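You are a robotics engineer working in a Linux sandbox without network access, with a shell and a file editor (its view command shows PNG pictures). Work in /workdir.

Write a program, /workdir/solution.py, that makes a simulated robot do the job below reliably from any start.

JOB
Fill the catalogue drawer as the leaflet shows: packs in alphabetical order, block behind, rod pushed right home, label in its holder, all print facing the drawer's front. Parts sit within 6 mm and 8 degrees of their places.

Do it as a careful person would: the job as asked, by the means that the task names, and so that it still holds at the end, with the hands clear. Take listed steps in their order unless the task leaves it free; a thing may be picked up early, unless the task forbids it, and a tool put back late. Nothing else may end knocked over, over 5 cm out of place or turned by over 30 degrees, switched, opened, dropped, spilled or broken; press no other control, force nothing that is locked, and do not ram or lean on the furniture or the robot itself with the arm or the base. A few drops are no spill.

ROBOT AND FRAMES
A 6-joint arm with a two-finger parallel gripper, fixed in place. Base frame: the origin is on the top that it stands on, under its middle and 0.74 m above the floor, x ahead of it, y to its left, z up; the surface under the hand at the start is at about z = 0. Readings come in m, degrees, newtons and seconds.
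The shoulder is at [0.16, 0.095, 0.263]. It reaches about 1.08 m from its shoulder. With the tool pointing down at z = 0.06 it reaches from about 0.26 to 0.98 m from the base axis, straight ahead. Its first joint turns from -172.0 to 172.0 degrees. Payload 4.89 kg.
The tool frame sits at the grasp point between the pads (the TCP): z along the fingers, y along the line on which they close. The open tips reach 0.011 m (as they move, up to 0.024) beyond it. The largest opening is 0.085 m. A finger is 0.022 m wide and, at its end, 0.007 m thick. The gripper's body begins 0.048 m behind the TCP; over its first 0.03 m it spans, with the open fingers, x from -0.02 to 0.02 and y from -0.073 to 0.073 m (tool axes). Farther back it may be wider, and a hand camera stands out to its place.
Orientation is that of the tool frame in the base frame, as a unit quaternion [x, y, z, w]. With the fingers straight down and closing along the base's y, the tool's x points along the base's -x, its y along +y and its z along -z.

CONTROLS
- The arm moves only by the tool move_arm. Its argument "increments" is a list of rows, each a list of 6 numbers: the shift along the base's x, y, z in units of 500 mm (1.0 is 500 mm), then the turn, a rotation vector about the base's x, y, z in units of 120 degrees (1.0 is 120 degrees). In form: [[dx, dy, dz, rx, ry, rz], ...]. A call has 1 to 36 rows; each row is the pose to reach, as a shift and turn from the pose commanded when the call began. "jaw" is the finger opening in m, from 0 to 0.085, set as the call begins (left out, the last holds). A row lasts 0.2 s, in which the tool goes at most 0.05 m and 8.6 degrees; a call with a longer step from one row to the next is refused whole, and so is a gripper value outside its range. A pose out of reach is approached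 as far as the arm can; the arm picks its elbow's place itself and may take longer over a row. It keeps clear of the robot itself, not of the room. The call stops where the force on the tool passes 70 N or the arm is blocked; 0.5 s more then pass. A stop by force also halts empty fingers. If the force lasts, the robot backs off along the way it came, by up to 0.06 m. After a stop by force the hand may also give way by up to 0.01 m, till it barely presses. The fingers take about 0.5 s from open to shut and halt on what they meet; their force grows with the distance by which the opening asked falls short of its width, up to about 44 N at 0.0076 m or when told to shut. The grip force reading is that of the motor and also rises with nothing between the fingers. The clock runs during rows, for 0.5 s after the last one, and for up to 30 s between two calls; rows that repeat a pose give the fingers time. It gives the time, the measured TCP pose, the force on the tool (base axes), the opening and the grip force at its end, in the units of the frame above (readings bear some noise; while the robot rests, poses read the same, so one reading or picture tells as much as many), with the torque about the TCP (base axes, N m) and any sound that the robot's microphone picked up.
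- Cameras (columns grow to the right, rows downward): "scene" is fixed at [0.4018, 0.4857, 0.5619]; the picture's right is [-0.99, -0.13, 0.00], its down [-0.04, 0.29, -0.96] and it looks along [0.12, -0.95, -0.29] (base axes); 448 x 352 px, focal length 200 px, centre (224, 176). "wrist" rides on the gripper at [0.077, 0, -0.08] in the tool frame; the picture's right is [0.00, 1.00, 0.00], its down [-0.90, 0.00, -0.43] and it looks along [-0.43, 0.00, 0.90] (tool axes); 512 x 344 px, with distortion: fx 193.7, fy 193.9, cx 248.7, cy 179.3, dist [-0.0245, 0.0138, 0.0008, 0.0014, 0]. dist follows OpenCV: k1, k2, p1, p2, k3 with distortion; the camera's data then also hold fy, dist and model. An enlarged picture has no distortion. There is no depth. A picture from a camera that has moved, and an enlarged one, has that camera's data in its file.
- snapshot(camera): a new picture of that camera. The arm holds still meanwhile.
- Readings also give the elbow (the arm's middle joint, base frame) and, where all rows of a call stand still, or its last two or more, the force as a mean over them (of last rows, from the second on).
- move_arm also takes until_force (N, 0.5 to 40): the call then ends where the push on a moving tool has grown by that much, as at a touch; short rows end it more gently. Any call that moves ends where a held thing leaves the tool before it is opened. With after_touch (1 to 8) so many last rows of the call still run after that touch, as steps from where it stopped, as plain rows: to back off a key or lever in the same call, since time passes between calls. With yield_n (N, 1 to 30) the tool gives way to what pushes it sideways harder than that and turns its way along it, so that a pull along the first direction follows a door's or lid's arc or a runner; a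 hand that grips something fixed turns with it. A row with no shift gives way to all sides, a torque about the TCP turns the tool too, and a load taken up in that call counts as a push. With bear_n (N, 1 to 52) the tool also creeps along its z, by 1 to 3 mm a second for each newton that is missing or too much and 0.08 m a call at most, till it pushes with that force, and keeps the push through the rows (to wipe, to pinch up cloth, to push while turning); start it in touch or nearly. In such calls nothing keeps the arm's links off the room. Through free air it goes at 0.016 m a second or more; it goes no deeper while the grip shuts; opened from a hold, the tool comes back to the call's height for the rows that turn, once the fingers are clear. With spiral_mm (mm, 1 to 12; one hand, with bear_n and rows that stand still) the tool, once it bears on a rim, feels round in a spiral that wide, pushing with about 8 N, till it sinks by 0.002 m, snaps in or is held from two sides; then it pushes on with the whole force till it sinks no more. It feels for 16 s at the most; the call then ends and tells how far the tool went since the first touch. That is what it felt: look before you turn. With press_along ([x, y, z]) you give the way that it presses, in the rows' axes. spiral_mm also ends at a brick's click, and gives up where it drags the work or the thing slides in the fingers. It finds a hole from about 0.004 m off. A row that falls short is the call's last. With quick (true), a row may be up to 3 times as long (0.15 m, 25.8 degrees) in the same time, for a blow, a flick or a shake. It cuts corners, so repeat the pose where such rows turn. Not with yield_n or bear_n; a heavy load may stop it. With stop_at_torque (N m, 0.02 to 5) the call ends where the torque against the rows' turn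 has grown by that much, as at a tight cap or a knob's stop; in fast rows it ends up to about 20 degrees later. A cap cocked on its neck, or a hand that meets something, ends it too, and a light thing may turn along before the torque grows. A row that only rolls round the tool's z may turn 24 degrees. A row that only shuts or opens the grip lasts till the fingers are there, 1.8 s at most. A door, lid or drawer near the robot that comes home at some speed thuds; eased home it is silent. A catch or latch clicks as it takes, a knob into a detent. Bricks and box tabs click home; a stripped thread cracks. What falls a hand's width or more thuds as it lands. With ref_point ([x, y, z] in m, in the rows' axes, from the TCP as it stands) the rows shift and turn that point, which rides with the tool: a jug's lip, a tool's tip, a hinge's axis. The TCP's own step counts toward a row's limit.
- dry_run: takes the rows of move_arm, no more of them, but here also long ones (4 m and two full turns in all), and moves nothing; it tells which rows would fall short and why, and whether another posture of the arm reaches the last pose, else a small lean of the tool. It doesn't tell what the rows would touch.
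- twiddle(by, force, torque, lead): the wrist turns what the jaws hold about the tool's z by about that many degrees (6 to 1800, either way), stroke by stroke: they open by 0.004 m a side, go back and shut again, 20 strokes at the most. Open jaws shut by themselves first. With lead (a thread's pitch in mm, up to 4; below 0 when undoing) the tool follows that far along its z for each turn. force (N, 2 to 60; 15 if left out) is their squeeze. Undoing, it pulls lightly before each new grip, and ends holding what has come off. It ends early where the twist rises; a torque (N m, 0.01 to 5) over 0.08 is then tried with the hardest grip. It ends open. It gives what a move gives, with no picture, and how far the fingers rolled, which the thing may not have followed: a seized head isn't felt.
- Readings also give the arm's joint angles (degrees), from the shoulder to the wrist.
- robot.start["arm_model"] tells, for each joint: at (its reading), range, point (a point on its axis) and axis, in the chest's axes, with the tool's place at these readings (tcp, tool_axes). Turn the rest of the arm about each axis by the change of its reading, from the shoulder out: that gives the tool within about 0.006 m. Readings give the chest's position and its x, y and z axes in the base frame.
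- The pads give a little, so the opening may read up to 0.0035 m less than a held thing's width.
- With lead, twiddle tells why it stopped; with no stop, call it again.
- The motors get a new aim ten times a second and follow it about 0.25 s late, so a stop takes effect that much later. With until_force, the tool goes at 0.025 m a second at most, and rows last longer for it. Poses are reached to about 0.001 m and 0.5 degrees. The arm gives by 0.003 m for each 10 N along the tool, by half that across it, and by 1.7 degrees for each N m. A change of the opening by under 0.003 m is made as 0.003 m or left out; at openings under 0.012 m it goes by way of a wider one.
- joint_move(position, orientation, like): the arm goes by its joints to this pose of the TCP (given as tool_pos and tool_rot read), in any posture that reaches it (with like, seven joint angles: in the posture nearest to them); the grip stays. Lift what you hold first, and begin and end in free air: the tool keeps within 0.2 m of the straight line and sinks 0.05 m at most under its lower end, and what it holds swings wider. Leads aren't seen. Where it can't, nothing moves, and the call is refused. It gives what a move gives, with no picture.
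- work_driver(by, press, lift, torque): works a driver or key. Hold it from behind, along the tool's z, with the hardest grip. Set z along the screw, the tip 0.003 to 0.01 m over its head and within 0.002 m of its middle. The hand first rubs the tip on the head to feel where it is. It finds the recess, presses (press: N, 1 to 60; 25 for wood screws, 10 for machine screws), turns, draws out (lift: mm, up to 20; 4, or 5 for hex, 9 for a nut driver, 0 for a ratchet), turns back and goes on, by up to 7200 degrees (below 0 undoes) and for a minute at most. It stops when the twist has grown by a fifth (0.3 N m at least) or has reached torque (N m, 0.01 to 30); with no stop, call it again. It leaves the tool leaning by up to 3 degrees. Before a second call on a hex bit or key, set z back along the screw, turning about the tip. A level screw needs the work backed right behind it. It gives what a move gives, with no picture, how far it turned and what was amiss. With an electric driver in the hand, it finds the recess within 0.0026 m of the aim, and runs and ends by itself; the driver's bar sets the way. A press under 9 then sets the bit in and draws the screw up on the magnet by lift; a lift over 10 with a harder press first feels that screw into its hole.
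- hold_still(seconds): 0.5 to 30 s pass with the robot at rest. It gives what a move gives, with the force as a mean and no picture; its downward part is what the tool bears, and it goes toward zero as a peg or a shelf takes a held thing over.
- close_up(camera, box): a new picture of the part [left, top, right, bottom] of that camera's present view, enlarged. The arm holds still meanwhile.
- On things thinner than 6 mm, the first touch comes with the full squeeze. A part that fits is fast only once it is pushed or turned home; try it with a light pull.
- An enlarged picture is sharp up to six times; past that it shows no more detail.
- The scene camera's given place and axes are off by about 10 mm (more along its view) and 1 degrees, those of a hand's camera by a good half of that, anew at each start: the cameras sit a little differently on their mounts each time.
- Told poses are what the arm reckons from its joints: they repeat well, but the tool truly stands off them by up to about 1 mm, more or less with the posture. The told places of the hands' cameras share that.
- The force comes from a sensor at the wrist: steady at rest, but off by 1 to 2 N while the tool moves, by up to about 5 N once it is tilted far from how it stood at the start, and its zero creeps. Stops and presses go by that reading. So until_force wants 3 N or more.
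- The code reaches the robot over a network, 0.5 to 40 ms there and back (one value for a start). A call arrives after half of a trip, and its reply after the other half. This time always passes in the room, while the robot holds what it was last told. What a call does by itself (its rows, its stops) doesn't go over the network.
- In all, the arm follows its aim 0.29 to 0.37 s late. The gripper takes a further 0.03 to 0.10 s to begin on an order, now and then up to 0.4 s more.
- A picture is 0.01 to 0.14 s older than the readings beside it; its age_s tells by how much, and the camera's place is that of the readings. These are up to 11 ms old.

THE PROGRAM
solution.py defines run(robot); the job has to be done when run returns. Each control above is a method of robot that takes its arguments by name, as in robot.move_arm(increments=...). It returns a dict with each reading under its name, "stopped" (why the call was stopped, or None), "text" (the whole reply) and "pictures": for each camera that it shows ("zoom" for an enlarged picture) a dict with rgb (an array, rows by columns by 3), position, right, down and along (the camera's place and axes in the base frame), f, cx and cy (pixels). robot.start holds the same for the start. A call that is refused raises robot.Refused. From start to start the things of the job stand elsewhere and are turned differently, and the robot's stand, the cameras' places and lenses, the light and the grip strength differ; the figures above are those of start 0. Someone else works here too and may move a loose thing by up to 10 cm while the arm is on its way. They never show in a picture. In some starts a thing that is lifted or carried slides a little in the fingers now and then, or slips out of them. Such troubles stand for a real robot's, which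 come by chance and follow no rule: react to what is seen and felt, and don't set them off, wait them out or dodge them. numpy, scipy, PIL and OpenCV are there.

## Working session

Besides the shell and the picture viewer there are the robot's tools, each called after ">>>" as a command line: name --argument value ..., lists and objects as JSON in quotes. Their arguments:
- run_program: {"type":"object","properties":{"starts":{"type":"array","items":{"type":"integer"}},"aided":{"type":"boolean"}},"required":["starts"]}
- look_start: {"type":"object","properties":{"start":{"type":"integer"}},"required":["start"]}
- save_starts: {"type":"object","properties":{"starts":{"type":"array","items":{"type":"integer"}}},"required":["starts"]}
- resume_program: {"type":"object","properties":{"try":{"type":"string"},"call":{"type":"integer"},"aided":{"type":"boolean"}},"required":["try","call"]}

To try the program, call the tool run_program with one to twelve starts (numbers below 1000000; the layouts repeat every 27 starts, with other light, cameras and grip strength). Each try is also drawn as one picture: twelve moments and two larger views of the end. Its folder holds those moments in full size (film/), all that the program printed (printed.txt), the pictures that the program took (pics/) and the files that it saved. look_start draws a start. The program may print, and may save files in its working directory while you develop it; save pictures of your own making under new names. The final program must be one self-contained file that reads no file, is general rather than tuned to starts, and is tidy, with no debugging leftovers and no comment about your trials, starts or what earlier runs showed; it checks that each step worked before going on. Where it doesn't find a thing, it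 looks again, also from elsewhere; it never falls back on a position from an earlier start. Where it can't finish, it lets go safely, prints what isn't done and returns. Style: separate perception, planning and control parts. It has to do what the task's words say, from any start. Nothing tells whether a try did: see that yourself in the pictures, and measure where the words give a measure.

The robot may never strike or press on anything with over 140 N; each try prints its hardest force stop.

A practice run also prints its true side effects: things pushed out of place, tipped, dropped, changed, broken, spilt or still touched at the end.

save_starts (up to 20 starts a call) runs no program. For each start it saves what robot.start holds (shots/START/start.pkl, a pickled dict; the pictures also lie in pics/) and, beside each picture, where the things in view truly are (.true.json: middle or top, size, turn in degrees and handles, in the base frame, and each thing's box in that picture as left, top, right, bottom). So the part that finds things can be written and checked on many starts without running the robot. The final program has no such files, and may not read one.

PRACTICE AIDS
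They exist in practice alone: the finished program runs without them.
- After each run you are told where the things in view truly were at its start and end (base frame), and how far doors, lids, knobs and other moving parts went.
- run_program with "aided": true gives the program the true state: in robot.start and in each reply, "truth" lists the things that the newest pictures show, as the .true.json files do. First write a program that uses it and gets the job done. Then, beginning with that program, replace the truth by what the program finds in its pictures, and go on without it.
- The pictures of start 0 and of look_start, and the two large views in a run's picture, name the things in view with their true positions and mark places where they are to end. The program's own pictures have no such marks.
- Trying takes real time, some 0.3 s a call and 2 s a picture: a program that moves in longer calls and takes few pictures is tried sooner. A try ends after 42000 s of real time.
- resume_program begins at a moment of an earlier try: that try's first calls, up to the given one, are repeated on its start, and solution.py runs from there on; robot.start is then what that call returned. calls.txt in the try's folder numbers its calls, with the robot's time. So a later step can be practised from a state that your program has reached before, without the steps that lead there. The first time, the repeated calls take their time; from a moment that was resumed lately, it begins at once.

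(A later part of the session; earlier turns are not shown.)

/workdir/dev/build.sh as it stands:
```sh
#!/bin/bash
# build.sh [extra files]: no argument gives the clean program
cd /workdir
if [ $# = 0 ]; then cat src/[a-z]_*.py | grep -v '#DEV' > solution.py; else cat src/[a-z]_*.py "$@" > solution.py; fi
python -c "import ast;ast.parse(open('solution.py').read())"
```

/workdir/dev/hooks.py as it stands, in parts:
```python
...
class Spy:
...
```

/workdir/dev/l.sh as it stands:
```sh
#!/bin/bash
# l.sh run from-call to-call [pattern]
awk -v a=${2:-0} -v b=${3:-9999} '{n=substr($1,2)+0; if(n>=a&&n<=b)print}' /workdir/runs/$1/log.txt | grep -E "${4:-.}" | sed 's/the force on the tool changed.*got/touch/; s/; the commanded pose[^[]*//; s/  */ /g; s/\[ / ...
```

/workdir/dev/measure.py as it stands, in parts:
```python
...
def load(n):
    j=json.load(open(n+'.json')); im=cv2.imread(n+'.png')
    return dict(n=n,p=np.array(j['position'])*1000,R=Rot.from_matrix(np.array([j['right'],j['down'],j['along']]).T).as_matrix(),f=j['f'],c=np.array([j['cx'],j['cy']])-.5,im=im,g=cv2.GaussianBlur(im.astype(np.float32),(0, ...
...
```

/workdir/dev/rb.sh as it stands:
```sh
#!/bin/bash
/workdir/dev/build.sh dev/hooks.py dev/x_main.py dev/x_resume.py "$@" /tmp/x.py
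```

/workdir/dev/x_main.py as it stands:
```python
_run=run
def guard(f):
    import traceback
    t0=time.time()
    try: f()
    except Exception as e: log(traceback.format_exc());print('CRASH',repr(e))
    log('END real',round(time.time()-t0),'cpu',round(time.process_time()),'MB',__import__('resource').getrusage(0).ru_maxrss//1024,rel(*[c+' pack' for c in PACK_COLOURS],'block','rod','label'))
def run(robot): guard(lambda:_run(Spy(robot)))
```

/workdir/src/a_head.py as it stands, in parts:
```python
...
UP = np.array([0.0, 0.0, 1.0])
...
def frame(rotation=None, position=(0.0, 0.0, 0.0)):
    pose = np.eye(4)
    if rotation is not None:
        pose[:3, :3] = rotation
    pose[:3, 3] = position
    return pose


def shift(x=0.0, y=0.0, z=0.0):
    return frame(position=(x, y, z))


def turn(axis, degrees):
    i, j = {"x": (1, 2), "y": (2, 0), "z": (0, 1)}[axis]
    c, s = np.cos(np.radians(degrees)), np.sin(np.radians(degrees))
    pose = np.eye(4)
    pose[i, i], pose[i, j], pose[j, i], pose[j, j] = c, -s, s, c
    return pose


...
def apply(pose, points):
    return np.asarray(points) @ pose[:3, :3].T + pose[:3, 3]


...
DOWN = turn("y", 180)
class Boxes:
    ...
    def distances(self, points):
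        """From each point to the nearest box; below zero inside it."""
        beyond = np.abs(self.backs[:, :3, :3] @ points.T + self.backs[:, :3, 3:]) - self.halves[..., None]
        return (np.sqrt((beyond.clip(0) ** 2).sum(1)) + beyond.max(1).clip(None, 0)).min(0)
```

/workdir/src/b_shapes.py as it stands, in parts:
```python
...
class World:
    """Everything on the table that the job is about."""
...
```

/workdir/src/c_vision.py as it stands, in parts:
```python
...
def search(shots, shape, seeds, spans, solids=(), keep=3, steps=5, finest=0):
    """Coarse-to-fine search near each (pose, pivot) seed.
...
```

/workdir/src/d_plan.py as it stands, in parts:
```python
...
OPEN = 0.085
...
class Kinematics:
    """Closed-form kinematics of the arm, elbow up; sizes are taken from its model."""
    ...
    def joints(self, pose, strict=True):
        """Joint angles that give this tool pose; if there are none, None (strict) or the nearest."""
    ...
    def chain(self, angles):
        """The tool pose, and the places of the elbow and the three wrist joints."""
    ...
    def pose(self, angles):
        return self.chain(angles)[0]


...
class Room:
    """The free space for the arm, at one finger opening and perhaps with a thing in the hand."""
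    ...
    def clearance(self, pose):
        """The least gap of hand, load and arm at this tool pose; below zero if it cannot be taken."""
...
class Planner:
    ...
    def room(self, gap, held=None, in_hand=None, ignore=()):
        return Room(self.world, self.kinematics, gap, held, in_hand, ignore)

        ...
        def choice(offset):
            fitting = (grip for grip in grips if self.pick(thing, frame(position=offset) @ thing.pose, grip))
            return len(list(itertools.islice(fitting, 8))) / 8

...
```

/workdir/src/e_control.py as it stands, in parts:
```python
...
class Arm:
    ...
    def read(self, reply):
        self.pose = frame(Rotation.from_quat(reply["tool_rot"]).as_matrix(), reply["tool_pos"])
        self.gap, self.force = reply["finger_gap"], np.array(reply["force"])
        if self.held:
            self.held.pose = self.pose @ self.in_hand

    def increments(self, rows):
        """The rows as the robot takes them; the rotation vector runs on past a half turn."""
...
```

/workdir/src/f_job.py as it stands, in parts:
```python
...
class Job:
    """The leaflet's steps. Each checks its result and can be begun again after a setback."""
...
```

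```bash
cd /workdir && grep -v "STOP\|accept drawer" runs/094_start326/log.txt | cut -c1-150 | head -70
```

```text
[0 0] STEP (2,) cpu 0
[4 503] REJECT green pack [] [ 403.25 -513.89   62.5 ] 66.6 [-1. -0. -0.] T[ 517. -342.   18.] y125.0 t90
[7 507] REJECT green pack [0.17 0.16 0.16] [ -30.21 -169.8    46.  ] -0.1 T[ 517. -342.   18.] y125.0 t90
[10 511] REJECT green pack [] [ 394.31 -510.63   12.01] 179.9 [ 0. -1. -0.] T[ 517. -342.   18.] y125.0 t90
[13 515] REJECT green pack [0.17 0.14 0.13] [  40.17 -309.32   46.  ] -0.0 T[ 517. -342.   18.] y125.0 t90
[22 528] askew at [ 520. -320.    0.]
[22 528] accept3 green pack [0.68 0.68 0.68] [ 517.31 -341.58   17.8 ] 124.5 [-0.   -1.   -0.01] T[ 517. -342.   18.] y125.0 t90
[25 560] accept yellow pack [0.59 0.51] [ 573.41 -303.77   52.47] 124.9 T[ 573. -304.   52.] y125.0 t0
[29 567] gripped yellow pack 0.0029 [ 0.1 -0.1  1.2] [ 0.29  0.27 -0.28  0.03  0.13 -0.06]
[30 568] SETDOWN yellow pack [ 0.6  -0.09  0.  ] [0. 0. 1.]
[35 574] hand yellow pack 0.55 [ 0.97 -0.45 -0.81 -0.06 -0.35  0.06] gap 0.0029 [602.8  -92.24 166.72] nom [603.06 -93.   167.53] T[603. -93. 167.] y1
[46 597] accept yellow pack [0.69 0.67 0.57] [603.16 -94.28  46.  ] 140.4 T[603. -95.  46.] y140.0 t0
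[55 606] accept3 yellow pack [0.7  0.51] [603.44 -94.69  46.11] 140.3 T[603. -95.  46.] y140.0 t0
[61 613] accept green pack [0.68 0.41 0.33] [ 517.45 -341.7    17.93] 124.5 [-0.   -1.   -0.01] T[ 517. -342.   18.] y125.0 t90
[70 624] accept3 green pack [0.7  0.49 0.47] [ 517.4  -341.68   18.18] 124.5 [-0.01 -1.   -0.  ] T[ 517. -342.   18.] y125.0 t90
[75 642] DRAG [25.23 17.32  0.04] [-0.3 -0.1  1.1]
[77 648] SHORT 0.0035 0.2 [-47.37  34.87 106.1  141.14  90.16 -47.48] [-47.3, 35.2, 0.0, 106.2, 141.3, 90.0, -47.4] clock: 648.1|tool_pos: [0.5584, -0
[83 659] DRAG [-28.03 -19.24  -0.04] [ 0.4 -0.2  0.6]
[91 670] accept red pack [0.5  0.33 0.21] [ 576.09 -300.77   53.28] 124.7 [-0.   -0.42  0.91] T[ 576. -301.   53.] y125.0 t25
[100 681] accept3 red pack [0.7  0.52 0.38] [ 576.3  -300.35   52.53] 124.6 [ 0.   -0.43  0.9 ] T[ 576. -301.   53.] y125.0 t25
[106 689] accept green pack [0.65 0.37 0.32] [ 536.86 -329.13   18.01] 124.7 [-0.   -1.   -0.01] T[ 536. -329.   18.] y125.0 t90
[115 699] accept3 green pack [0.64 0.45 0.43] [ 536.75 -328.86   18.09] 124.9 [-0.01 -1.   -0.02] T[ 536. -329.   18.] y125.0 t90
[118 705] accept red pack [0.61 0.5  0.2 ] [ 574.75 -299.72   53.28] 124.7 [-0.   -0.42  0.91] T[ 576. -301.   53.] y125.0 t25
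[122 714] gripped red pack 0.0236 [1.8 0.  1.2] [ 0.07  0.36 -0.07 -0.07  0.09 -0.06]
[123 715] SETDOWN red pack [ 0.33 -0.36  0.  ] [0. 0. 1.]
[127 720] SOUND heard: thud
[127 720] SETBACK the red pack slipped out of the fingers
[134 731] accept red pack [0.66 0.64 0.64] [ 289.44 -394.94   12.14] 125.0 [ 0. -1. -0.] T[ 289. -395.   12.] y125.0 t90
[143 742] accept3 red pack [0.72 0.55 0.48] [ 289.42 -394.92   11.91] 124.9 [-0.   -1.    0.01] T[ 289. -395.   12.] y125.0 t90
[149 763] DRAG [-10.88  -5.07   0.  ] [-0.1 -0.1  0.9]
[151 770] SHORT 0.0031 0.3 [-49.24  34.11 107.63 141.95  89.58 -49.01] [-49.3, 34.4, 0.0, 107.7, 142.1, 89.7, -49.1] clock: 769.5|tool_pos: [0.5416, -
[160 778] accept green pack [0.67 0.45 0.34] [ 526.82 -333.83   18.13] 124.3 [-0.   -1.   -0.01] T[ 526. -334.   18.] y124.0 t90
[169 789] accept3 green pack [0.69 0.47 0.45] [ 526.6  -333.7    18.36] 124.3 [-0.01 -1.    0.  ] T[ 526. -334.   18.] y124.0 t90
[172 792] accept green pack [0.69 0.43 0.38] [ 526.82 -333.93   18.33] 124.3 [-0.   -1.   -0.01] T[ 526. -334.   18.] y124.0 t90
[176 801] gripped green pack 0.0752 [-0.4  0.5  1.4] [ 0.44 -0.1  -0.59 -0.06  0.18 -0.04]
[177 802] SETDOWN green pack [ 0.41 -0.27  0.01] [ 0. -1.  0.]
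[182 808] hand green pack 0.61 [ 1.11  1.62 -0.07  0.13  0.23 -0.9 ] gap 0.0752 [ 378.15 -243.54  131.41] nom [ 377.26 -244.48  132.93] T[ 378. -244. 
[192 826] accept green pack [0.74 0.5  0.42] [ 376.72 -244.26   12.08] 49.3 [-0. -1. -0.] T[ 376. -244.   12.] y49.0 t90
[201 836] accept3 green pack [0.77 0.54 0.47] [ 376.74 -244.21   11.69] 49.2 [ 0.   -1.   -0.01] T[ 376. -244.   12.] y49.0 t90
[204 840] accept green pack [0.73 0.55 0.52] [ 376.61 -244.45   12.26] 49.3 [ 0. -1. -0.] T[ 376. -244.   12.] y49.0 t90
[208 851] gripped green pack 0.0752 [ 2.  -0.1  1.2] [-0.43 -0.26 -0.   -0.11  0.16  0.11]
[209 852] SETDOWN green pack [ 0.35 -0.28  0.06] [-1.  0.  0.]
[214 861] hand green pack 0.72 [ 5.46  2.9   0.04 -0.05 -0.09  2.52] gap 0.0752 [ 442.78 -300.24  178.17] nom [ 444.97 -302.2   183.56] T[ 442. -300. 
[222 877] accept green pack [0.71 0.49 0.49] [ 376.78 -243.73   62.53] -45.2 [-1. -0. -0.] T[ 376. -244.   63.] y-101.0 t90
[231 888] accept3 green pack [0.75 0.57 0.53] [ 376.9  -243.84   62.17] 25.9 [-1. -0.  0.] T[ 376. -244.   63.] y-101.0 t90
[234 893] accept green pack [0.7  0.59 0.42] [ 376.24 -243.88   62.49] -37.3 [-1. -0.  0.] T[ 376. -244.   63.] y-101.0 t90
[240 906] gripped green pack 0.0236 [-3.1  1.3  1.6] [-0.09 -0.29  0.11  0.26  0.26  0.14]
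[241 908] SETDOWN green pack [ 0.38 -0.24  0.  ] [0. 0. 1.]
[247 919] hand green pack 0.6 [ 3.09 -0.22 -0.12 -0.34 -2.13 -0.03] gap 0.0236 [ 428.03 -231.44  167.11] nom [ 429.36 -231.06  167.26] T[ 427. -232.  
[252 932] SETBACK the packs before the green pack have to go back first
[259 939] accept red pack [0.75 0.45 0.41] [ 289.49 -394.84   12.24] 124.9 [ 0. -1. -0.] T[ 289. -395.   12.] y125.0 t90
[262 942] accept rod rest [0.51] [ 379.81 -117.24   11.47] -152.0 T[ 379. -118.   12.] y-152.0 t0
[265 943] accept rod [0.35] [ 379.87 -116.65   19.99] 27.9 T[ 380. -117.   20.] y-62.0 t0
[271 953] accept green pack [0.72 0.72 0.59] [ 376.61 -244.01   46.  ] -166.2 T[ 375. -244.   46.] y-166.0 t0
[280 963] accept3 green pack [0.77 0.56] [ 376.08 -243.89   45.31] -166.2 T[ 375. -244.   46.] y-166.0 t0
[280 963] STEP (0,) cpu 103
[285 977] accept red pack [0.67 0.46 0.46] [ 289.6  -395.37   12.24] 124.9 [-0. -1. -0.] T[ 289. -395.   12.] y125.0 t90
[289 988] gripped red pack 0.0752 [ 1.1 -0.8  1.7] [ 0.    0.14  0.1  -0.26  0.06 -0.05]
[290 989] SETDOWN red pack [ 0.32 -0.43  0.06] [-1.  0.  0.]
[296 1001] hand red pack 0.62 [ 0.86 -0.47  0.07 -0.17  0.01 -0.12] gap 0.0749 [ 362.88 -343.73  183.09] nom [ 362.64 -343.97  183.95] T[ 362. -344.  
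[304 1019] accept red pack [0.73 0.69 0.52] [ 289.24 -396.04   62.52] -41.0 [-1. -0. -0.] T[ 289. -396.   63.] y-26.0 t90
[313 1030] accept3 red pack [0.77 0.55 0.43] [ 289.31 -395.71   61.98] 80.0 [-1. -0.  0.] T[ 289. -396.   63.] y-26.0 t90
[316 1035] accept red pack [0.66 0.58 0.54] [ 289.35 -395.13   62.56] 37.8 [-1. -0.  0.] T[ 289. -396.   63.] y-26.0 t90
[317 1035] SHORT dry [-72.84  23.05 146.18 216.76  95.08 167.37] [-72.75  11.24 145.29 204.03  95.15 167.6 ] would fall short: row 3 (row 3: the arm w
[320 1036] accept red pack [0.66 0.65 0.56] [ 289.47 -395.31   62.58] 37.7 [-1. -0.  0.] T[ 289. -396.   63.] y-26.0 t90
[321 1036] SHORT dry [-72.75  23.01 146.28 216.79  95.15 167.6 ] [-72.76  11.25 145.25 203.98  95.13 167.63] would fall short: row 3 (row 3: the arm w
[325 1044] accept red pack [0.64 0.57 0.55] [ 288.91 -394.91   62.61] 36.7 [-1. -0.  0.] T[ 289. -396.   63.] y-26.0 t90
[326 1044] SHORT dry [-72.75  22.99 146.22 216.65  95.14 -12.31] [-72.94  11.15 145.39 204.03  94.9  -12.53] would fall short: row 3 (row 3: the arm w
[329 1045] accept red pack [0.63 0.57 0.51] [ 289.34 -395.46   62.57] 38.9 [-1. -0.  0.] T[ 289. -396.   63.] y-26.0 t90
[330 1045] SHORT dry [-72.94  22.94 146.38 216.82  94.9  -12.53] [-72.9   11.21 145.27 203.95  94.93 -12.48] would fall short: row 3 (row 3: the arm w
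```

```bash
cd /workdir && grep "SHORT dry\|SETBACK" runs/094_start326/log.txt | cut -c1-260 | sed -n '3p;7,14p' | cut -c1-230; grep "SHORT dry" runs/093_start332/log.txt | head -1 | cut -c90-260; dev/l.sh 093_start330 270 312 'accept |REJ|SET|grip' | cut -c1-135 | tail -7
cat > /tmp/x.py <<'E'
import re
def run(robot):
    def f():
        robot.start={**pickle.load(open(f'/workdir/shots/2/start.pkl','rb')),**robot.start,'pictures':robot.snapshot(camera='wrist')['pictures']}
        R=Spy(robot);J=Job(R);K=J.planner.kinematics;A=J.arm;room=J.planner.room(OPEN)
        g=np.random.default_rng(2);out=[]
        q0=K.joints(A.aim,False)
        while len(out)<700:
            u=turn('z',g.uniform(-75,100))[:3,0]
            pos=u*0.5+K.shoulder*(1,1,0)+UP*g.uniform(0.03,0.3)
            P=shift(*pos)@turn('z',g.uniform(0,360))@turn('y',g.choice([g.uniform(0,25),g.uniform(20,60)]))@turn('z',g.uniform(0,360))@DOWN
            q=K.joints(P)
            if q is None or room.clearance(P)<0.01: continue
            Ps=[K.pose(x) for x in np.linspace(q0,q,7)[1:]]+list(itertools.takewhile(lambda p:K.joints(p) is not None,[frame(position=-u*.013*i)@P for i in range(1,31)]))
            try: t=robot.dry_run(increments=A.increments(Ps))['text']
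            except robot.Refused as e: continue
            out.append((Ps,u,t))
        pickle.dump(out,open('dry.pkl','wb'))
    guard(f)
E
dev/rb.sh
```

```text
[317 1035] SHORT dry [-72.84  23.05 146.18 216.76  95.08 167.37] [-72.75  11.24 145.29 204.03  95.15 167.6 ] would fall short: row 3 (row 3: the arm would meet the robot's body; short by 0.005 m and 0.0 degrees; another posture of
[330 1045] SETBACK the red pack cannot be reached
48.83  131.44   90.    -87.  ] would fall short: row 3, 4 (row 3: the arm would meet the robot's body; short by 0.016 m and 0.0 degrees; another posture of the arm reaches
[284 457] accept purple pack [0.59 0.43 0.33] [662.65 -206.37 62.53] 80.1 [-1. -0. -0.] T[663. -207. 63.] y132.0 t90
[297 473] accept purple pack [0.51 0.47 0.32] [677.68 -200.85 62.55] 105.5 [-1. 0. 0.] T[663. -207. 63.] y132.0 t90
[301 481] accept purple pack [0.69 0.52 0.45] [663.16 -206.87 62.57] 105.7 [-1. -0. -0.] T[663. -207. 63.] y132.0 t90
[305 489] accept purple pack [0.53 0.48 0.34] [677.84 -200.83 62.58] 105.4 [-1. 0. 0.] T[663. -207. 63.] y132.0 t90
[309 497] accept purple pack [0.69 0.52 0.44] [662.97 -206.71 62.59] 108.5 [-1. -0. -0.] T[663. -207. 63.] y132.0 t90
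[309 497] SETBACK the purple pack cannot be reached
[312 500] accept purple pack [0.64 0.46 0.35] [662.71 -206.72 62.61] 107.8 [-1. -0. -0.] T[663. -207. 63.] y132.0 t90
```

>>> resume_program --try "093_start326" --call 1 --aided true

```text
start 326: the program ran to its end; ended at 6 s after 701 calls; force stops 0; side effects: none; picture: runs/095_start326/film.png
truly, at the start (base frame, m): oak catalogue drawer middle [0.547, -0.306, 0.048], turned 124.0 degrees; red card pack middle [0.351, -0.339, 0.046], turned -123.0 degrees; yellow card pack middle [0.898, -0.101, 0.046], turned -121.0 degrees; green card pack middle [0.833, -0.442, 0.046], turned 10.0 degrees; blue card pack middle [0.782, -0.228, 0.046], turned 163.0 degrees; purple card pack middle [0.913, -0.356, 0.046], turned -155.0 degrees; follower block middle [0.755, -0.328, 0.048], turned -137.0 degrees; brass card rod middle [0.38, -0.117, 0.02], turned -62.0 degrees; drawer label middle [0.106, -0.279, 0.022], turned 162.0 degrees; rod rest middle [0.379, -0.118, 0.012], turned -152.0 degrees
truly, at the end (base frame, m): oak catalogue drawer middle [0.547, -0.306, 0.048], turned 124.0 degrees; red card pack middle [0.351, -0.339, 0.046], turned -123.0 degrees; yellow card pack middle [0.898, -0.101, 0.046], turned -121.0 degrees; green card pack middle [0.833, -0.442, 0.046], turned 10.0 degrees; blue card pack middle [0.782, -0.228, 0.046], turned 163.0 degrees; purple card pack middle [0.913, -0.356, 0.046], turned -155.0 degrees; follower block middle [0.755, -0.328, 0.048], turned -137.0 degrees; brass card rod middle [0.38, -0.117, 0.02], turned -62.0 degrees; drawer label middle [0.106, -0.279, 0.022], turned 162.0 degrees; rod rest middle [0.379, -0.118, 0.012],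 turned -152.0 degrees
```

```bash
cd /workdir && cat > dev/t_self.py <<'E'
exec(open('/workdir/dev/lib.py').read())
import collections
K=Kinematics(pickle.load(open('/workdir/shots/2/start.pkl','rb')));W=World();room=Room(W,K,OPEN)
O=pickle.load(open('runs/095_start326/dry.pkl','rb'));B=[];F=[]
for Ps,u,t in O:
    m=re.search(r'\(row (\d+): (.*?); short by ([\d.]+) m',t)
    if not m: F.append(Ps[-1])
    if not m or int(m[1])<7: continue
    B.append((frame(position=u*min(float(m[3]),.013))@Ps[int(m[1])-1],m[2]))
def parts(P):
    q=K.joints(P,False);_,(e,f,s,t)=K.chain(q);h=apply(P,room.balls[:,:3]);r=room.balls[:,3]
    ua=np.linspace(K.shoulder,e,30)+s-f
    d=np.linalg.norm(h[:,None]-ua,axis=2)-r[:,None]-.08;i,j=np.unravel_index(d.argmin(),d.shape)
    L=np.array([f,s,t]);b=room.distances(h)-r
    return q.round(),'self',round(d.min()*1000),i,j,'box',round(b.min()*1000),b.argmin(),'links',(room.distances(L)*1000).round(),'toUA',(np.linalg.norm(L[:,None]-ua,axis=2).min(1)*1000).round()
if __name__=='__main__':
    print(collections.Counter(b[1] for b in B),len(F))
    C=np.array([room.clearance(b[0]) for b in B])*1000
    print(np.percentile(C,[0,5,25,50,75,90,95,100]))
    for i in np.argsort(-C)[:int(os.environ.get('N',84)):6]: print(round(C[i]),B[i][1][-8:],*parts(B[i][0]))
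E
python dev/t_self.py
```

```text
Counter({"the arm would meet the robot's body": 626}) 74
[-25.83 -20.81  -9.11  -1.2    4.74   7.9   10.44 106.77]
107 t's body [  79.   15.  127.  165.  147. -121.] self 286 104 16 box 323 79 links [284. 309. 403.] toUA [341. 313. 392.]
19 t's body [-54.   8. 145.  97.  93.  25.] self 30 99 0 box 19 24 links [165. 200. 236.] toUA [260. 223. 289.]
18 t's body [ -4. -22. 144.  86. 119.  90.] self 40 82 0 box 18 52 links [161. 191. 225.] toUA [267. 230. 284.]
15 t's body [ 15.   5. 147. 105. 114. 127.] self 59 78 0 box 15 4 links [154. 189. 237.] toUA [254. 215. 291.]
12 t's body [-71. -43. 156. 104. 116. 106.] self 12 95 0 box 13 78 links [ 91. 125. 165.] toUA [209. 160. 222.]
11 t's body [  -6.  -37.  146.   85.  120. -129.] self 41 97 0 box 11 79 links [153. 179. 203.] toUA [257. 220. 268.]
10 t's body [-62. -17. 142.  78.  74. -76.] self 10 29 0 box 71 99 links [171. 203. 230.] toUA [276. 242. 286.]
9 t's body [-103.  -43.  140.   75.   87.  -21.] self 9 5 0 box 54 99 links [141. 216. 226.] toUA [284. 251. 293.]
9 t's body [ -25.  -50.  140.   82.   89. -120.] self 9 25 0 box 47 83 links [209. 223. 243.] toUA [287. 254. 308.]
8 t's body [-57. -44. 141.  80. 101. -20.] self 8 29 0 box 42 99 links [190. 212. 225.] toUA [279. 244. 293.]
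8 t's body [ -67.   47.  156.  241.   87. -134.] self 93 104 11 box 101 96 links [ 86. 127. 194.] toUA [208. 159. 167.]
8 t's body [ 44. -18. 137. 127.  82. -96.] self 186 94 0 box 225 96 links [203. 233. 312.] toUA [299. 268. 366.]
7 t's body [ -17.   -1.  147.   89.   66. -135.] self 7 79 0 box 75 29 links [147. 185. 232.] toUA [254. 215. 269.]
7 t's body [-104.  -38.  155.  107.   78.   79.] self 7 90 0 box 60 1 links [ 89. 123. 172.] toUA [211. 163. 230.]
```

```bash
cd /workdir && cat dev/build.sh && wc -l src/*.py && grep -n "can_run" src/*.py
```

```text
#!/bin/bash
# build.sh [extra files]: no argument gives the clean program
cd /workdir
if [ $# = 0 ]; then cat src/[a-z]_*.py | grep -v '#DEV' > solution.py; else cat src/[a-z]_*.py "$@" > solution.py; fi
python -c "import ast;ast.parse(open('solution.py').read())"
   122 src/a_head.py
   370 src/b_shapes.py
   489 src/c_vision.py
   595 src/d_plan.py
   427 src/e_control.py
   527 src/f_job.py
  2530 total
src/e_control.py:43:    def can_run(self, route):
src/e_control.py:147:            if free and self.can_run(free):
src/e_control.py:150:                ways = filter(self.can_run, filter(None, tight))
src/e_control.py:166:        route = next(filter(self.can_run, itertools.chain([first], routes)), first)
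src/f_job.py:51:            if ways and apart(planned, thing.pose)[1] < 20 and arm.can_run([*ways[0][::-1], tool, *ways[1]]):
src/f_job.py:75:        if not arm.can_run(way):
```

```bash
cd /workdir && sed -n 1,330p src/f_job.py
```

```text
# ============================================================================
# The job
# ============================================================================

# How far from its place in the drawer a part is looked for, as a twist.
IN_SLOT, IN_HOLDER = (0.004, 0.018, 0, 0, 0, 0.06), (0.008, 0, 0.014, 0, 0.6, 0)


class Hands:
    """Picks things up, carries them and puts them down."""

    def __init__(self, world, planner, arm, scout):
        self.world, self.planner, self.arm, self.scout = world, planner, arm, scout
        self.removals_left = 16

    def grasp(self, thing, grip, way):
        """Comes down this way and shuts the fingers on the thing."""
        arm, tool = self.arm, thing.pose @ grip.approach
        arm.move(way[:1], jaw=grip.opening)
        if arm.feel([*way, tool]) and not (grip.thin and apart(arm.pose, tool)[0] < 3 * MM):
            raise Setback(f"the fingers met something on the way to the {thing.name}", thing)
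        if grip.thin:
            arm.set_jaw(grip.width + 8 * MM)
            if arm.feel([shift(z=-6 * MM) @ arm.aim], 3, 0.004):
                grazing = frame(arm.aim[:3, :3], apply(arm.pose, (0, 0, tip_reach(arm.gap) - tip_reach(grip.width))))
                arm.settle(shift(z=0.3 * MM) @ grazing, np.zeros(3), MM * tool[:3, 1])
            arm.set_jaw(grip.width - 2 * MM)
        arm.set_jaw(0)
        log('gripped', thing.name, arm.gap, arm.force, tw(inverse(tool) @ arm.pose))  #DEV
        if not max(0.45 * grip.width, grip.width - 4 * MM) < arm.gap < grip.width + 4 * MM:
            arm.set_jaw(grip.opening)
            raise Setback(f"the fingers missed the {thing.name}", thing)

    def take(self, thing, grips, serves):
        """Picks the thing up, just clear of the table. Returns False if none of the grips that serve can be taken."""
        arm, planner = self.arm, self.planner
        for _ in range(4):
            grip = planner.choose_grip(arm.aim, thing, thing.pose, grips, serves)
            if grip is None:
                return False
            planned = thing.pose
            arm.spread()
            with planner.trying(planned @ grip.approach):
                arm.go(planner.pick(thing, planned, grip)[0][-1])
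                self.scout.confirm(thing)
            if thing.shape.is_sheet and apart(planned, thing.pose)[0] < 5 * MM:
                thing.pose = planned  # a sheet is measured poorly from its edge
            tool, ways = thing.pose @ grip.approach, planner.pick(thing, thing.pose, grip)
            if ways and apart(planned, thing.pose)[1] < 20 and arm.can_run([*ways[0][::-1], tool, *ways[1]]):
                with planner.trying(tool):
                    self.grasp(thing, grip, ways[0][::-1])
                arm.held, arm.grip = thing, grip
                arm.as_taken = arm.in_hand = grip.in_hand(arm.pose, thing.pose)
                arm.move(ways[1][:1], 0.08)
                return True
            planner.failed_grasps.append(planned @ grip.approach)
        raise Setback(f"the {thing.name} cannot be reached", thing)

    def let_go(self, opening):
        self.arm.held = None
        self.arm.set_jaw(opening)

    def set_down(self, spot):
        arm, thing = self.arm, self.arm.held
        empty, loaded = self.planner.pick(thing, spot, arm.grip)
        if self.planner.can_skim(arm.room(), arm.aim, loaded[0]):
            del loaded[1:]
        else:
            arm.go(loaded[-1])
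            if thing is not self.world.label:
                self.scout.check_hand()
        way = [*loaded[::-1], spot @ inverse(arm.in_hand)]
        if not arm.can_run(way):
            self.planner.failed_grasps.append(spot @ arm.grip.approach)
            raise Setback(f"the {thing.name} cannot be set down there")
        arm.feel(way)
        self.let_go(arm.grip.opening)
        thing.pose = spot
        short = max(arm.aim[2, 3] - (spot @ arm.grip.approach)[2, 3], 0)
        arm.move([shift(z=short) @ pose for pose in empty], 0.08)

    def put_aside(self):
        """Sets what is held down on the nearest free spot."""
        arm, thing = self.arm, self.arm.held
        stances = [shift(z=drop) @ stance for stance in sum(stages(self.world, thing), ())
                   for drop in (0, 0.006, 0.012, 0.018)]
        for margin in (0.08, 0.04):
            for spot in self.planner.spots(thing, list(filter(arm.grip.suits, stances))[:1], margin):
                if self.planner.pick(thing, spot, arm.grip):
                    self.set_down(spot)
                    thing.lose()
                    return
        raise Setback(f"there is no room for the {thing.name}")

    def drag(self, thing, offset):
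        """Draws a thing that no grip can reach by this shift, with the shut fingertips on its top."""
        arm, way = self.arm, self.planner.drag(thing, offset)
        if way is None:
            raise Setback(f"the {thing.name} cannot be reached", thing)
        arm.go(way[0])
        arm.set_jaw(0)
        arm.feel(way[1:], 4, 0.012)
        log('DRAG', offset * 1000, arm.force)  #DEV
        arm.stroke(offset)

    def take_out(self, pack, fallen):
        """Takes a pack out of the drawer, to make room for the fingers at a part that has fallen in behind it.

        A pack that offers no grip is first leaned back against that part.
        """
        world = self.world
        world.filed = [part for part in world.filed if part is not pack]
        self.removals_left -= 1
        if any(self.take(pack, [grip for grip in grips if grip.suits(pack.pose)], bool)
               for grips in (pack_grips(), tab_grips(pack))):
            self.put_aside()
        else:
            back = world.drawer.pose[:3, 1]
            gap = apply(inverse(pack.pose) @ fallen.pose, fallen.shape.points)[:, 1].min() - PACK_THICKNESS / 2
            if gap > 0.012:
                self.drag(fallen, (0.004 - gap) * back)
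                fallen.pose = frame(position=(0.01 - gap) * back) @ fallen.pose
            self.drag(pack, 0.034 * back)
            pack.pose = pack.pose @ leaning_back(25)
        self.scout.locate(pack)

    def fetch(self, thing, grips, course):
        """Gets the thing into the hand so that it can follow its course, if need be by way of other spots."""
        world, serves = self.world, functools.cache(lambda grip: self.planner.delivers(thing, grip, course))
        for _ in range(5):
            if thing is world.label:
                self.scout.check_print()
            if self.take(thing, [grip for grip in grips if grip.suits(thing.pose)], serves):
                return
            detour = self.planner.detour(thing, list(filter(serves, plainest(grips, 12))))
            inside = list(filter(world.is_in_drawer, world.row))
            if detour:
                if self.take(thing, detour[0], bool):
                    self.set_down(detour[1])
            elif thing in inside[1:] and self.removals_left:
                self.take_out(inside[inside.index(thing) - 1], thing)
            else:
                self.drag(thing, self.planner.helpful_shift(thing))
            if thing in inside:
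                self.scout.locate(world.drawer)
            self.scout.locate(thing)
        raise Setback(f"the {thing.name} cannot be picked up where it lies", thing)

    def take_hold(self, thing, grips):
        """Grips a part that sits in the drawer, without lifting it. Returns the grip."""
        arm, planner = self.arm, self.planner
        options = [(grip, thing.pose @ grip.approach) for grip in grips]
        costs = [grip.cost + planner.travel(arm.aim, tool) + planner.failures(tool) // 2 * 10 for grip, tool in options]
        for grip, tool in (options[index] for index in np.argsort(costs)):
            way = planner.room(grip.opening, ignore=[thing]).way_out(tool, -MM)
            if way:
                with planner.trying(tool):
                    arm.go(way[-1])
                    self.grasp(thing, grip, way[::-1])
                return grip
        raise Setback(f"the {thing.name} cannot be reached", self.world.drawer)

    def push(self, thing, courses, force):
        """Pushes a part in the drawer to its stop with the shut fingers."""
        arm, poses = self.arm, self.planner.push(thing, courses)
        if poses is None:
            raise Setback(f"the {thing.name} cannot be reached", self.world.drawer)
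        arm.go(poses[0])
        arm.set_jaw(0)
        if arm.feel(poses[:-1]):
            raise Setback(f"the fingers met something on the way to the {thing.name}", self.world.drawer)
        arm.feel(poses[-1:], force, 0.008)
        log('pushed', arm.force @ self.world.drawer.pose[:3, :3], tw(inverse(poses[-1]) @ arm.pose))  #DEV
        arm.move(poses[-2::-1], 0.08)

    def feed(self, length, unloaded):
        """Moves the held rod on into the drawer, giving way to what presses it sideways."""
        arm, axes = self.arm, self.world.drawer.pose[:3, :3]
        start, offset = arm.aim, np.zeros(3)
        for offset[1] in np.linspace(0, length, 2 + int(length / 0.014))[1:]:
            stuck = arm.feel([frame(position=axes @ offset) @ start], 7, 0.012)
            load = (arm.force - unloaded) @ axes
            log('feed', load, offset * 1000)  #DEV
            offset += 0.3 * MM * (load - load.clip(-0.8, 0.8))
            if stuck:
                break

    def slide_drawer(self, spot):
        arm, drawer = self.arm, self.world.drawer
        plan = self.planner.slide(spot)
        if plan is None:
            raise Setback("there is no free way to slide the drawer", drawer)
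        grip, poses = plan
        arm.spread()
        arm.go(shift(z=0.09) @ drawer.pose @ grip.approach)
        self.scout.confirm(drawer)
        self.grasp(drawer, grip, [shift(z=0.03) @ drawer.pose @ grip.approach])
        stopped = arm.follow([[pose @ grip.hold for pose in poses[1:]]], 0.025)
        self.world.put(drawer, upright(arm.pose @ inverse(grip.hold)))
        self.let_go(grip.opening)
        arm.move([shift(z=0.09) @ arm.aim], 0.08)
        self.scout.confirm(drawer)
        if stopped:
            raise Setback(stopped, drawer)


class Job:
    """The leaflet's steps. Each checks its result and can be begun again after a setback."""

    def __init__(self, robot):
        self.robot, self.world = robot, World()
        self.planner = Planner(self.world, Kinematics(robot.start))
        self.arm = Arm(robot, self.planner)
        self.scout = Scout(robot, self.world, self.planner, self.arm)
        self.hands = Hands(self.world, self.planner, self.arm, self.scout)
        self.drawer_home = None

    def start_over(self, reason):
        """Puts the held thing aside, to be found and taken anew."""
        thing = self.arm.held
        self.hands.put_aside()
        raise Setback(reason, self.world.drawer, thing)

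    def make_room(self, is_handy):
        """Slides the drawer to where the arm can work on it."""
        if not is_handy():
            if self.arm.held:
                self.start_over("there is no room at the drawer")
            if self.drawer_home is None:
                self.drawer_home = self.world.drawer.pose
            self.hands.slide_drawer(self.planner.handy_spot(is_handy))

    def aimed(self, course):
        """The tool poses at which the held thing follows this course."""
        return [self.world.drawer.pose @ step @ inverse(self.arm.in_hand) for step in course]

    def check_hand(self):
        if not self.scout.check_hand():
            self.start_over(f"the {self.arm.held.name} sat badly in the fingers")

    def has_to_wait(self, thing):
        """Whether a pack that goes in before this thing has been taken out again."""
        return thing in self.world.row[len(self.world.filed) + 1:]

    def bring(self, thing, grips, course):
        """Holds the thing at the start of its course, and sees that the drawer is there."""
        if not self.arm.held:
            self.make_room(lambda: self.planner.can_deliver(thing, grips, course))
            self.hands.fetch(thing, grips, course)
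        elif self.arm.held is not thing or not self.planner.delivers(thing, self.arm.grip, course, 4 * MM):
            self.start_over(f"the {self.arm.held.name} cannot be put in as it is held")
        if self.has_to_wait(thing):
            self.start_over(f"the packs before the {thing.name} have to go back first")
        self.arm.go(self.aimed(course)[0])
        self.scout.confirm(self.world.drawer)

    def is_in_slot(self, thing, rank):
        """Near enough for the next part to nudge it home. The block may face either way."""
        distance, angle = apart(thing.pose, self.world.drawer.pose @ slot(rank))
        return distance < (11 if rank else 19) * MM and (angle < 6 or thing is self.world.block and angle > 174)

    def lower(self, poses):
        """Takes the held part down into the drawer, then along its floor. From a wall, it feels for the opening."""
        arm, axes, bottom = self.arm, self.world.drawer.pose[:3, :2], poses[-3]
        for number, offset in enumerate(trials((0, -2.5, 2.5, -5, 5), (0, -1.8), 0.7)):
            aside = frame(position=axes @ offset)
            above = [shift(z=arm.aim[2, 3] + 3 * MM - bottom[2, 3]) @ aside @ bottom] if number else poses[:-3]
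            if number:
                arm.move([shift(z=3 * MM) @ arm.aim], 0.02)
            landed = arm.feel([*above, aside @ bottom])
            height = arm.pose[2, 3] - bottom[2, 3]
            log('lowered', offset * 1000, landed, round(height * 1000, 1))  #DEV
            if height < 0.012:
                arm.feel([shift(z=landed * (height + 3 * MM)) @ aside @ pose for pose in poses[-2:]])
                return
        arm.move([shift(z=poses[0][2, 3] - arm.aim[2, 3]) @ arm.aim], 0.05)
        raise Setback(f"the {arm.held.name} met something on its way in", self.world.drawer)

    def stand_in_drawer(self, rank):
        """Files the pack of this rank, or after the packs the block."""
        arm, world = self.arm, self.world
        thing = world.row[rank]
        grips, course = (block_grips(), block_course()) if thing is world.block else (pack_grips(), pack_course(rank))
        if self.has_to_wait(thing) and not arm.held and not world.is_in_drawer(thing):
            return
        if self.has_to_wait(thing) or arm.held or not self.is_in_slot(thing, rank):
            self.bring(thing, grips, course)
            self.check_hand()
            self.lower(self.aimed(course))
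            self.hands.let_go(arm.grip.width + 4 * MM)
            thing.pose = world.drawer.pose @ slot(rank)
            arm.move([arm.aim @ shift(z=-0.035)], 0.03)
        self.scout.view_drawer(apply(slot(rank), thing.shape.middle))
        if self.scout.measure(thing, slot(rank), IN_SLOT) is None or not self.is_in_slot(thing, rank):
            raise Setback(f"the {thing.name} does not stand in its place", thing)
        world.filed.append(thing)

    def start_rod(self):
        """Puts the rod's point through the hole in the front."""
        arm, rod, drawer = self.arm, self.world.rod, self.world.drawer
        course = rod_course()
        self.make_room(self.planner.can_thread)
        self.bring(rod, rod_grips(), course)
        arm.move(self.aimed(course)[1:2])
        if arm.feel(self.aimed(course)[2:3]):
            raise Setback("the rod met something before the drawer")
        self.check_hand()
        before, axes = self.aimed(course)[3], drawer.pose[:3, :3]
        for across, up in trials((0, -3, 3), (0, -3, 3, -6, 6), 2.5):
            aside = shift(y=across) @ about(shift(z=0.018), turn("y", np.degrees(up / ROD_HALF)))
            arm.settle(before @ aside, apply(arm.in_hand, (ROD_HALF, 0, 0)), -4 * MM * axes[:, 1])
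            outside, unloaded = arm.aim, arm.force
            log('settled', tw(inverse(drawer.pose @ course[3]) @ rod.pose))  #DEV
            if self.rod_enters(unloaded):
                self.hands.feed(ROD_STARTED - self.world.rod_depth, unloaded)
                self.hands.let_go(0.014)
                self.world.filed.append(rod)
                arm.move([frame(position=-0.01 * axes[:, 1]) @ arm.aim @ shift(z=-0.03)], 0.03)
                return
            arm.move([outside], 0.02)
        arm.move(self.aimed(course)[2:3], 0.05)
        self.start_over("the rod does not find the hole")

    def rod_enters(self, unloaded):
        """Pushes the rod at the front. It is in the hole if it goes on lightly, or holds against a light pull."""
        arm, world, forward = self.arm, self.world, self.world.drawer.pose[:3, 1]
        for inside in [frame(position=0.012 * forward) @ arm.aim] * 2:
            arm.feel([inside], 3, 0.006)
```

```bash
cd /workdir && dev/build.sh && grep -n "DEV\|log(" solution.py | head; wc -l solution.py; python -m pyflakes solution.py 2>&1 | head; sed -n 330,527p src/f_job.py; cp -r src dev/src_v8
```

```text
600:        red, green, blue = np.moveaxis(np.log(rgb + 8), -1, 0)
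2510 solution.py
python3.13: No module named pyflakes
            arm.feel([inside], 3, 0.006)
            log('touch', world.rod_depth * 1000, (arm.force - unloaded) @ world.drawer.pose[:3, :3])  #DEV
            if world.rod_depth > 3.5 * MM or (arm.force - unloaded) @ forward > 1:
                break
        else:
            return False
        self.hands.feed(0.016 - world.rod_depth, unloaded)
        push = (unloaded - arm.force) @ forward
        arm.move([frame(position=-0.004 * forward) @ arm.aim], 0.01)
        log('pull', (arm.force - unloaded) @ world.drawer.pose[:3, :3])  #DEV
        return push < 2.5 or (arm.force - unloaded) @ forward > 1.2

    def see_rod(self):
        """How far the rod is seen to be in. While most of it is out, it hangs a little."""
        depth = self.world.rod_depth
        self.scout.view_drawer((0, (depth - ROD_HOME) / 2, HOLE_HEIGHT), (0.45 * (depth > 0.13), -0.15, 1))
        hole = shift(x=ROD_HALF - depth + INNER_FRONT / 2)
        place = rod_at(depth, DROOP * (depth < 0.12))
        if self.scout.measure(self.world.rod, place, [0.025, 0.001, 0, 0, 0, 0.05], hole) is None:
            raise Setback("the rod is not to be seen in its hole", self.world.drawer)
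        return self.world.rod_depth

    def thread_rod(self):
        """Holds the rod level by its knob and feeds it through the packs into the block."""
        arm, rod, drawer = self.arm, self.world.rod, self.world.drawer
        depth = self.see_rod()
        if depth > ROD_THREADED - 8 * MM:
            return
        grip = self.hands.take_hold(rod, [grip for grip in knob_grips() if self.planner.delivers(rod, grip, knob_course()[1:])])
        unloaded = arm.force
        arm.move([drawer.pose @ rod_at(depth) @ grip.hold], 0.01)
        self.hands.feed(ROD_THREADED + 2 * MM - depth, unloaded)
        rod.pose = arm.pose @ inverse(grip.hold)
        self.hands.let_go(grip.width + 8 * MM)
        arm.move([frame(position=-0.015 * drawer.pose[:3, 1]) @ arm.aim], 0.03)
        if self.see_rod() < ROD_THREADED - 8 * MM:
            raise Setback("the rod is stuck on its way through the packs")

    def push_rod(self):
        world = self.world
        self.hands.push(world.rod, push_courses(), 8)
        world.rod.pose = world.drawer.pose @ rod_at(ROD_HOME)
        if self.see_rod() < ROD_HOME - 1.5 * MM:
            raise Setback("the rod is not right home")

    def close_up_packs(self):
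        """The rod takes the packs along; moving the block forward brings them back to their places."""
        arm, world, drawer = self.arm, self.world, self.world.drawer
        for slack in np.array([1.5, 2.5, 3.5, 4.5]) * MM:
            self.scout.view_drawer(drawer.shape.middle)
            first, last = (self.scout.measure(world.packs[rank], slot(rank), IN_SLOT) for rank in (0, 4))
            if first is None or last is None:
                raise Setback("the packs are not to be seen in the drawer", drawer)
            if first[1, 3] < slack + MM:
                return
            world.block.pose = drawer.pose @ slot(4) @ shift(y=last[1, 3] + PACK_THICKNESS)
            grip = self.hands.take_hold(world.block, follower_grips())
            arm.feel([frame(position=-(first[1, 3] + slack) * drawer.pose[:3, 1]) @ arm.aim], 9, 0.004)
            log('closed', arm.force @ drawer.pose[:3, :3], arm.gap)  #DEV
            self.hands.let_go(grip.opening)
            self.scout.view_drawer(drawer.shape.middle)
            self.push_rod()
        raise Setback("the packs stand too far back")

    def insert_label(self):
        arm, label = self.arm, self.world.label
        course, grips = label_course(), label_grips() if abs(label.pose[2, 1]) < 0.25 else lying_label_grips()
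        for back in np.array([0, 0, 1, -1]) * MM:
            self.bring(label, grips, course)
            if self.label_enters([shift(y=back) @ step for step in course]):
                self.hands.let_go(arm.grip.width + 8 * MM)
                self.world.filed.append(label)
                arm.move([shift(z=0.02) @ arm.aim], 0.03)
                return
            arm.move([shift(z=0.025) @ arm.aim], 0.02)
        self.start_over("the label does not go into its holder")

    def label_enters(self, course):
        """Takes the held label along its course by touch. Returns whether it went into the holder."""
        arm, label, axes = self.arm, self.world.label, self.world.drawer.pose[:3, :3]
        arm.move(self.aimed(course)[:1], 0.05)
        if arm.feel(self.aimed(course)[1:2], 3.5, 0.006):
            arm.in_hand = inverse(arm.pose) @ shift(z=FRONT_HEIGHT - label.pose[2, 3]) @ label.pose
        log('stood', (label.pose[2, 3] - FRONT_HEIGHT) * 1000)  #DEV
        over, dipped, at_back, past_side, level, inside = self.aimed(course)[2:]
        arm.move([shift(z=0.008) @ arm.aim, over], 0.03)
        unloaded = arm.force
        if arm.feel([dipped], 4, 0.012):
            return False
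        arm.move([at_back], 0.005)
        arm.creep(past_side, unloaded)
        aside = frame(position=axes[:, 0] * ((arm.pose - past_side)[:3, 3] @ axes[:, 0] + LABEL_OVERRUN - 0.3 * MM))
        log('side', aside[:3, 3] @ axes * 1000, (arm.force - unloaded) @ axes)  #DEV
        arm.move([blend(arm.pose, aside @ level, 0.45)], 0.01)
        arm.feel([aside @ level, aside @ inside], 3, 0.004)
        for reach in np.array([1.5, 2.2, 0]) * MM:
            log('inserted', tw(inverse(self.world.drawer.pose @ course[-1]) @ label.pose), arm.force @ axes)  #DEV
            if apart(arm.pose, aside @ inside)[0] < 0.011:
                arm.feel([aside @ inside], 5, 0.006)
                return apart(arm.pose, aside @ inside)[0] < 0.007 and arm.is_checked(-3 * MM * axes[:, 1], unloaded)
            if reach:
                arm.rub(axes[:, :2], (MM, reach))
        return False

    def fit_label(self):
        """Puts the label in its holder, and presses it down if it has not slid down by itself."""
        world, label = self.world, self.world.label
        if label not in world.filed:
            self.insert_label()
        for _ in range(3):
            self.scout.view_drawer(apply(LABEL_PLACE, label.shape.middle), (0, -0.6, 1))
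            raised = shift(z=0.011) @ LABEL_PLACE
            offset = self.scout.measure(label, raised, IN_HOLDER, frame(position=label.shape.middle))
            if offset is None or apart(offset, np.eye(4))[1] > 10:
                world.filed.remove(label)
                raise Setback("the label does not sit in its holder", label if offset is None else world.drawer)
            if (raised @ offset)[2, 3] < HOLDER_SEAT + 2.5 * MM:
                return
            self.hands.push(label, press_courses(), 8)
        world.filed.remove(label)
        raise Setback("the label does not go down in its holder")

    def restore_drawer(self):
        """Slides the drawer back to where it stood."""
        drawer = self.world.drawer
        if self.drawer_home is not None:
            middle = frame(position=drawer.shape.middle)
            distance, angle = apart(drawer.pose @ middle, self.drawer_home @ middle)
            if distance > 0.03 or angle > 20:
                self.hands.slide_drawer(self.drawer_home)

    def inspect(self):
        """Looks the filled drawer over, and sets right what has shifted."""
        self.close_up_packs()
        if self.see_rod() < ROD_HOME - 1.5 * MM:
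            self.push_rod()
        self.fit_label()

    def withdraw(self):
        """Puts down what is still held and takes the hand clear."""
        if self.arm.held:
            self.hands.put_aside()
        self.arm.rise()

    def persist(self, step, *needed):
        """Carries a step out; after a setback, finds what is in doubt and tries again."""
        in_doubt = []
        for attempts_left in range(15, -1, -1):
            try:
                while in_doubt := in_doubt or [thing for thing in needed if thing.pose is None]:
                    if in_doubt[0] not in self.world.filed and in_doubt[0] is not self.arm.held:
                        self.scout.locate(in_doubt[0])
                    del in_doubt[0]
                return step()
            except Setback as setback:
                in_doubt += [thing for thing in setback.in_doubt or needed if thing not in in_doubt]
                if not attempts_left:
                    raise
            except (ArithmeticError, LookupError, TypeError, ValueError, cv2.error) as error:
                import traceback; log('Error', traceback.format_exc())  #DEV
                in_doubt = [thing for thing in (*needed, self.world.drawer) if thing.pose is not None]
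                if not attempts_left:
                    raise Setback(f"what was seen made no sense ({error})") from error

    def steps(self):
        """What is to be done, in order: its name, how, and the things that it needs."""
        world = self.world
        return [("finding the things", self.scout.survey),
                ("calibrating the camera", self.scout.calibrate),
                ("looking at the parts", self.scout.take_stock),
                *[(f"filing the {thing.name}", functools.partial(self.stand_in_drawer, rank), thing)
                  for rank, thing in enumerate(world.row)],
                ("starting the rod", self.start_rod, world.rod),
                ("threading the rod", self.thread_rod),
                ("pushing the rod home", self.push_rod),
                ("closing up the packs", self.close_up_packs),
                ("fitting the label", self.fit_label, world.label),
                ("putting the drawer back", self.restore_drawer),
                ("the last check", self.inspect, world.label)]

    def run(self):
        steps = left = self.steps()
        try:
            while left:
                self.persist(*left[0][1:])
                unfiled = self.world.row[len(self.world.filed):]
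                left = [step for step in steps if step in left[1:] or step[-1] in unfiled]
            print("The drawer is filled.")
        except Setback as setback:
            print(f"Gave up because {setback}. Not done: {', '.join(step[0] for step in left)}.")
        try:
            self.persist(self.withdraw)
        except Setback as setback:
            print(f"The hand could not be cleared because {setback}.")


def run(robot):
    Job(robot).run()
```

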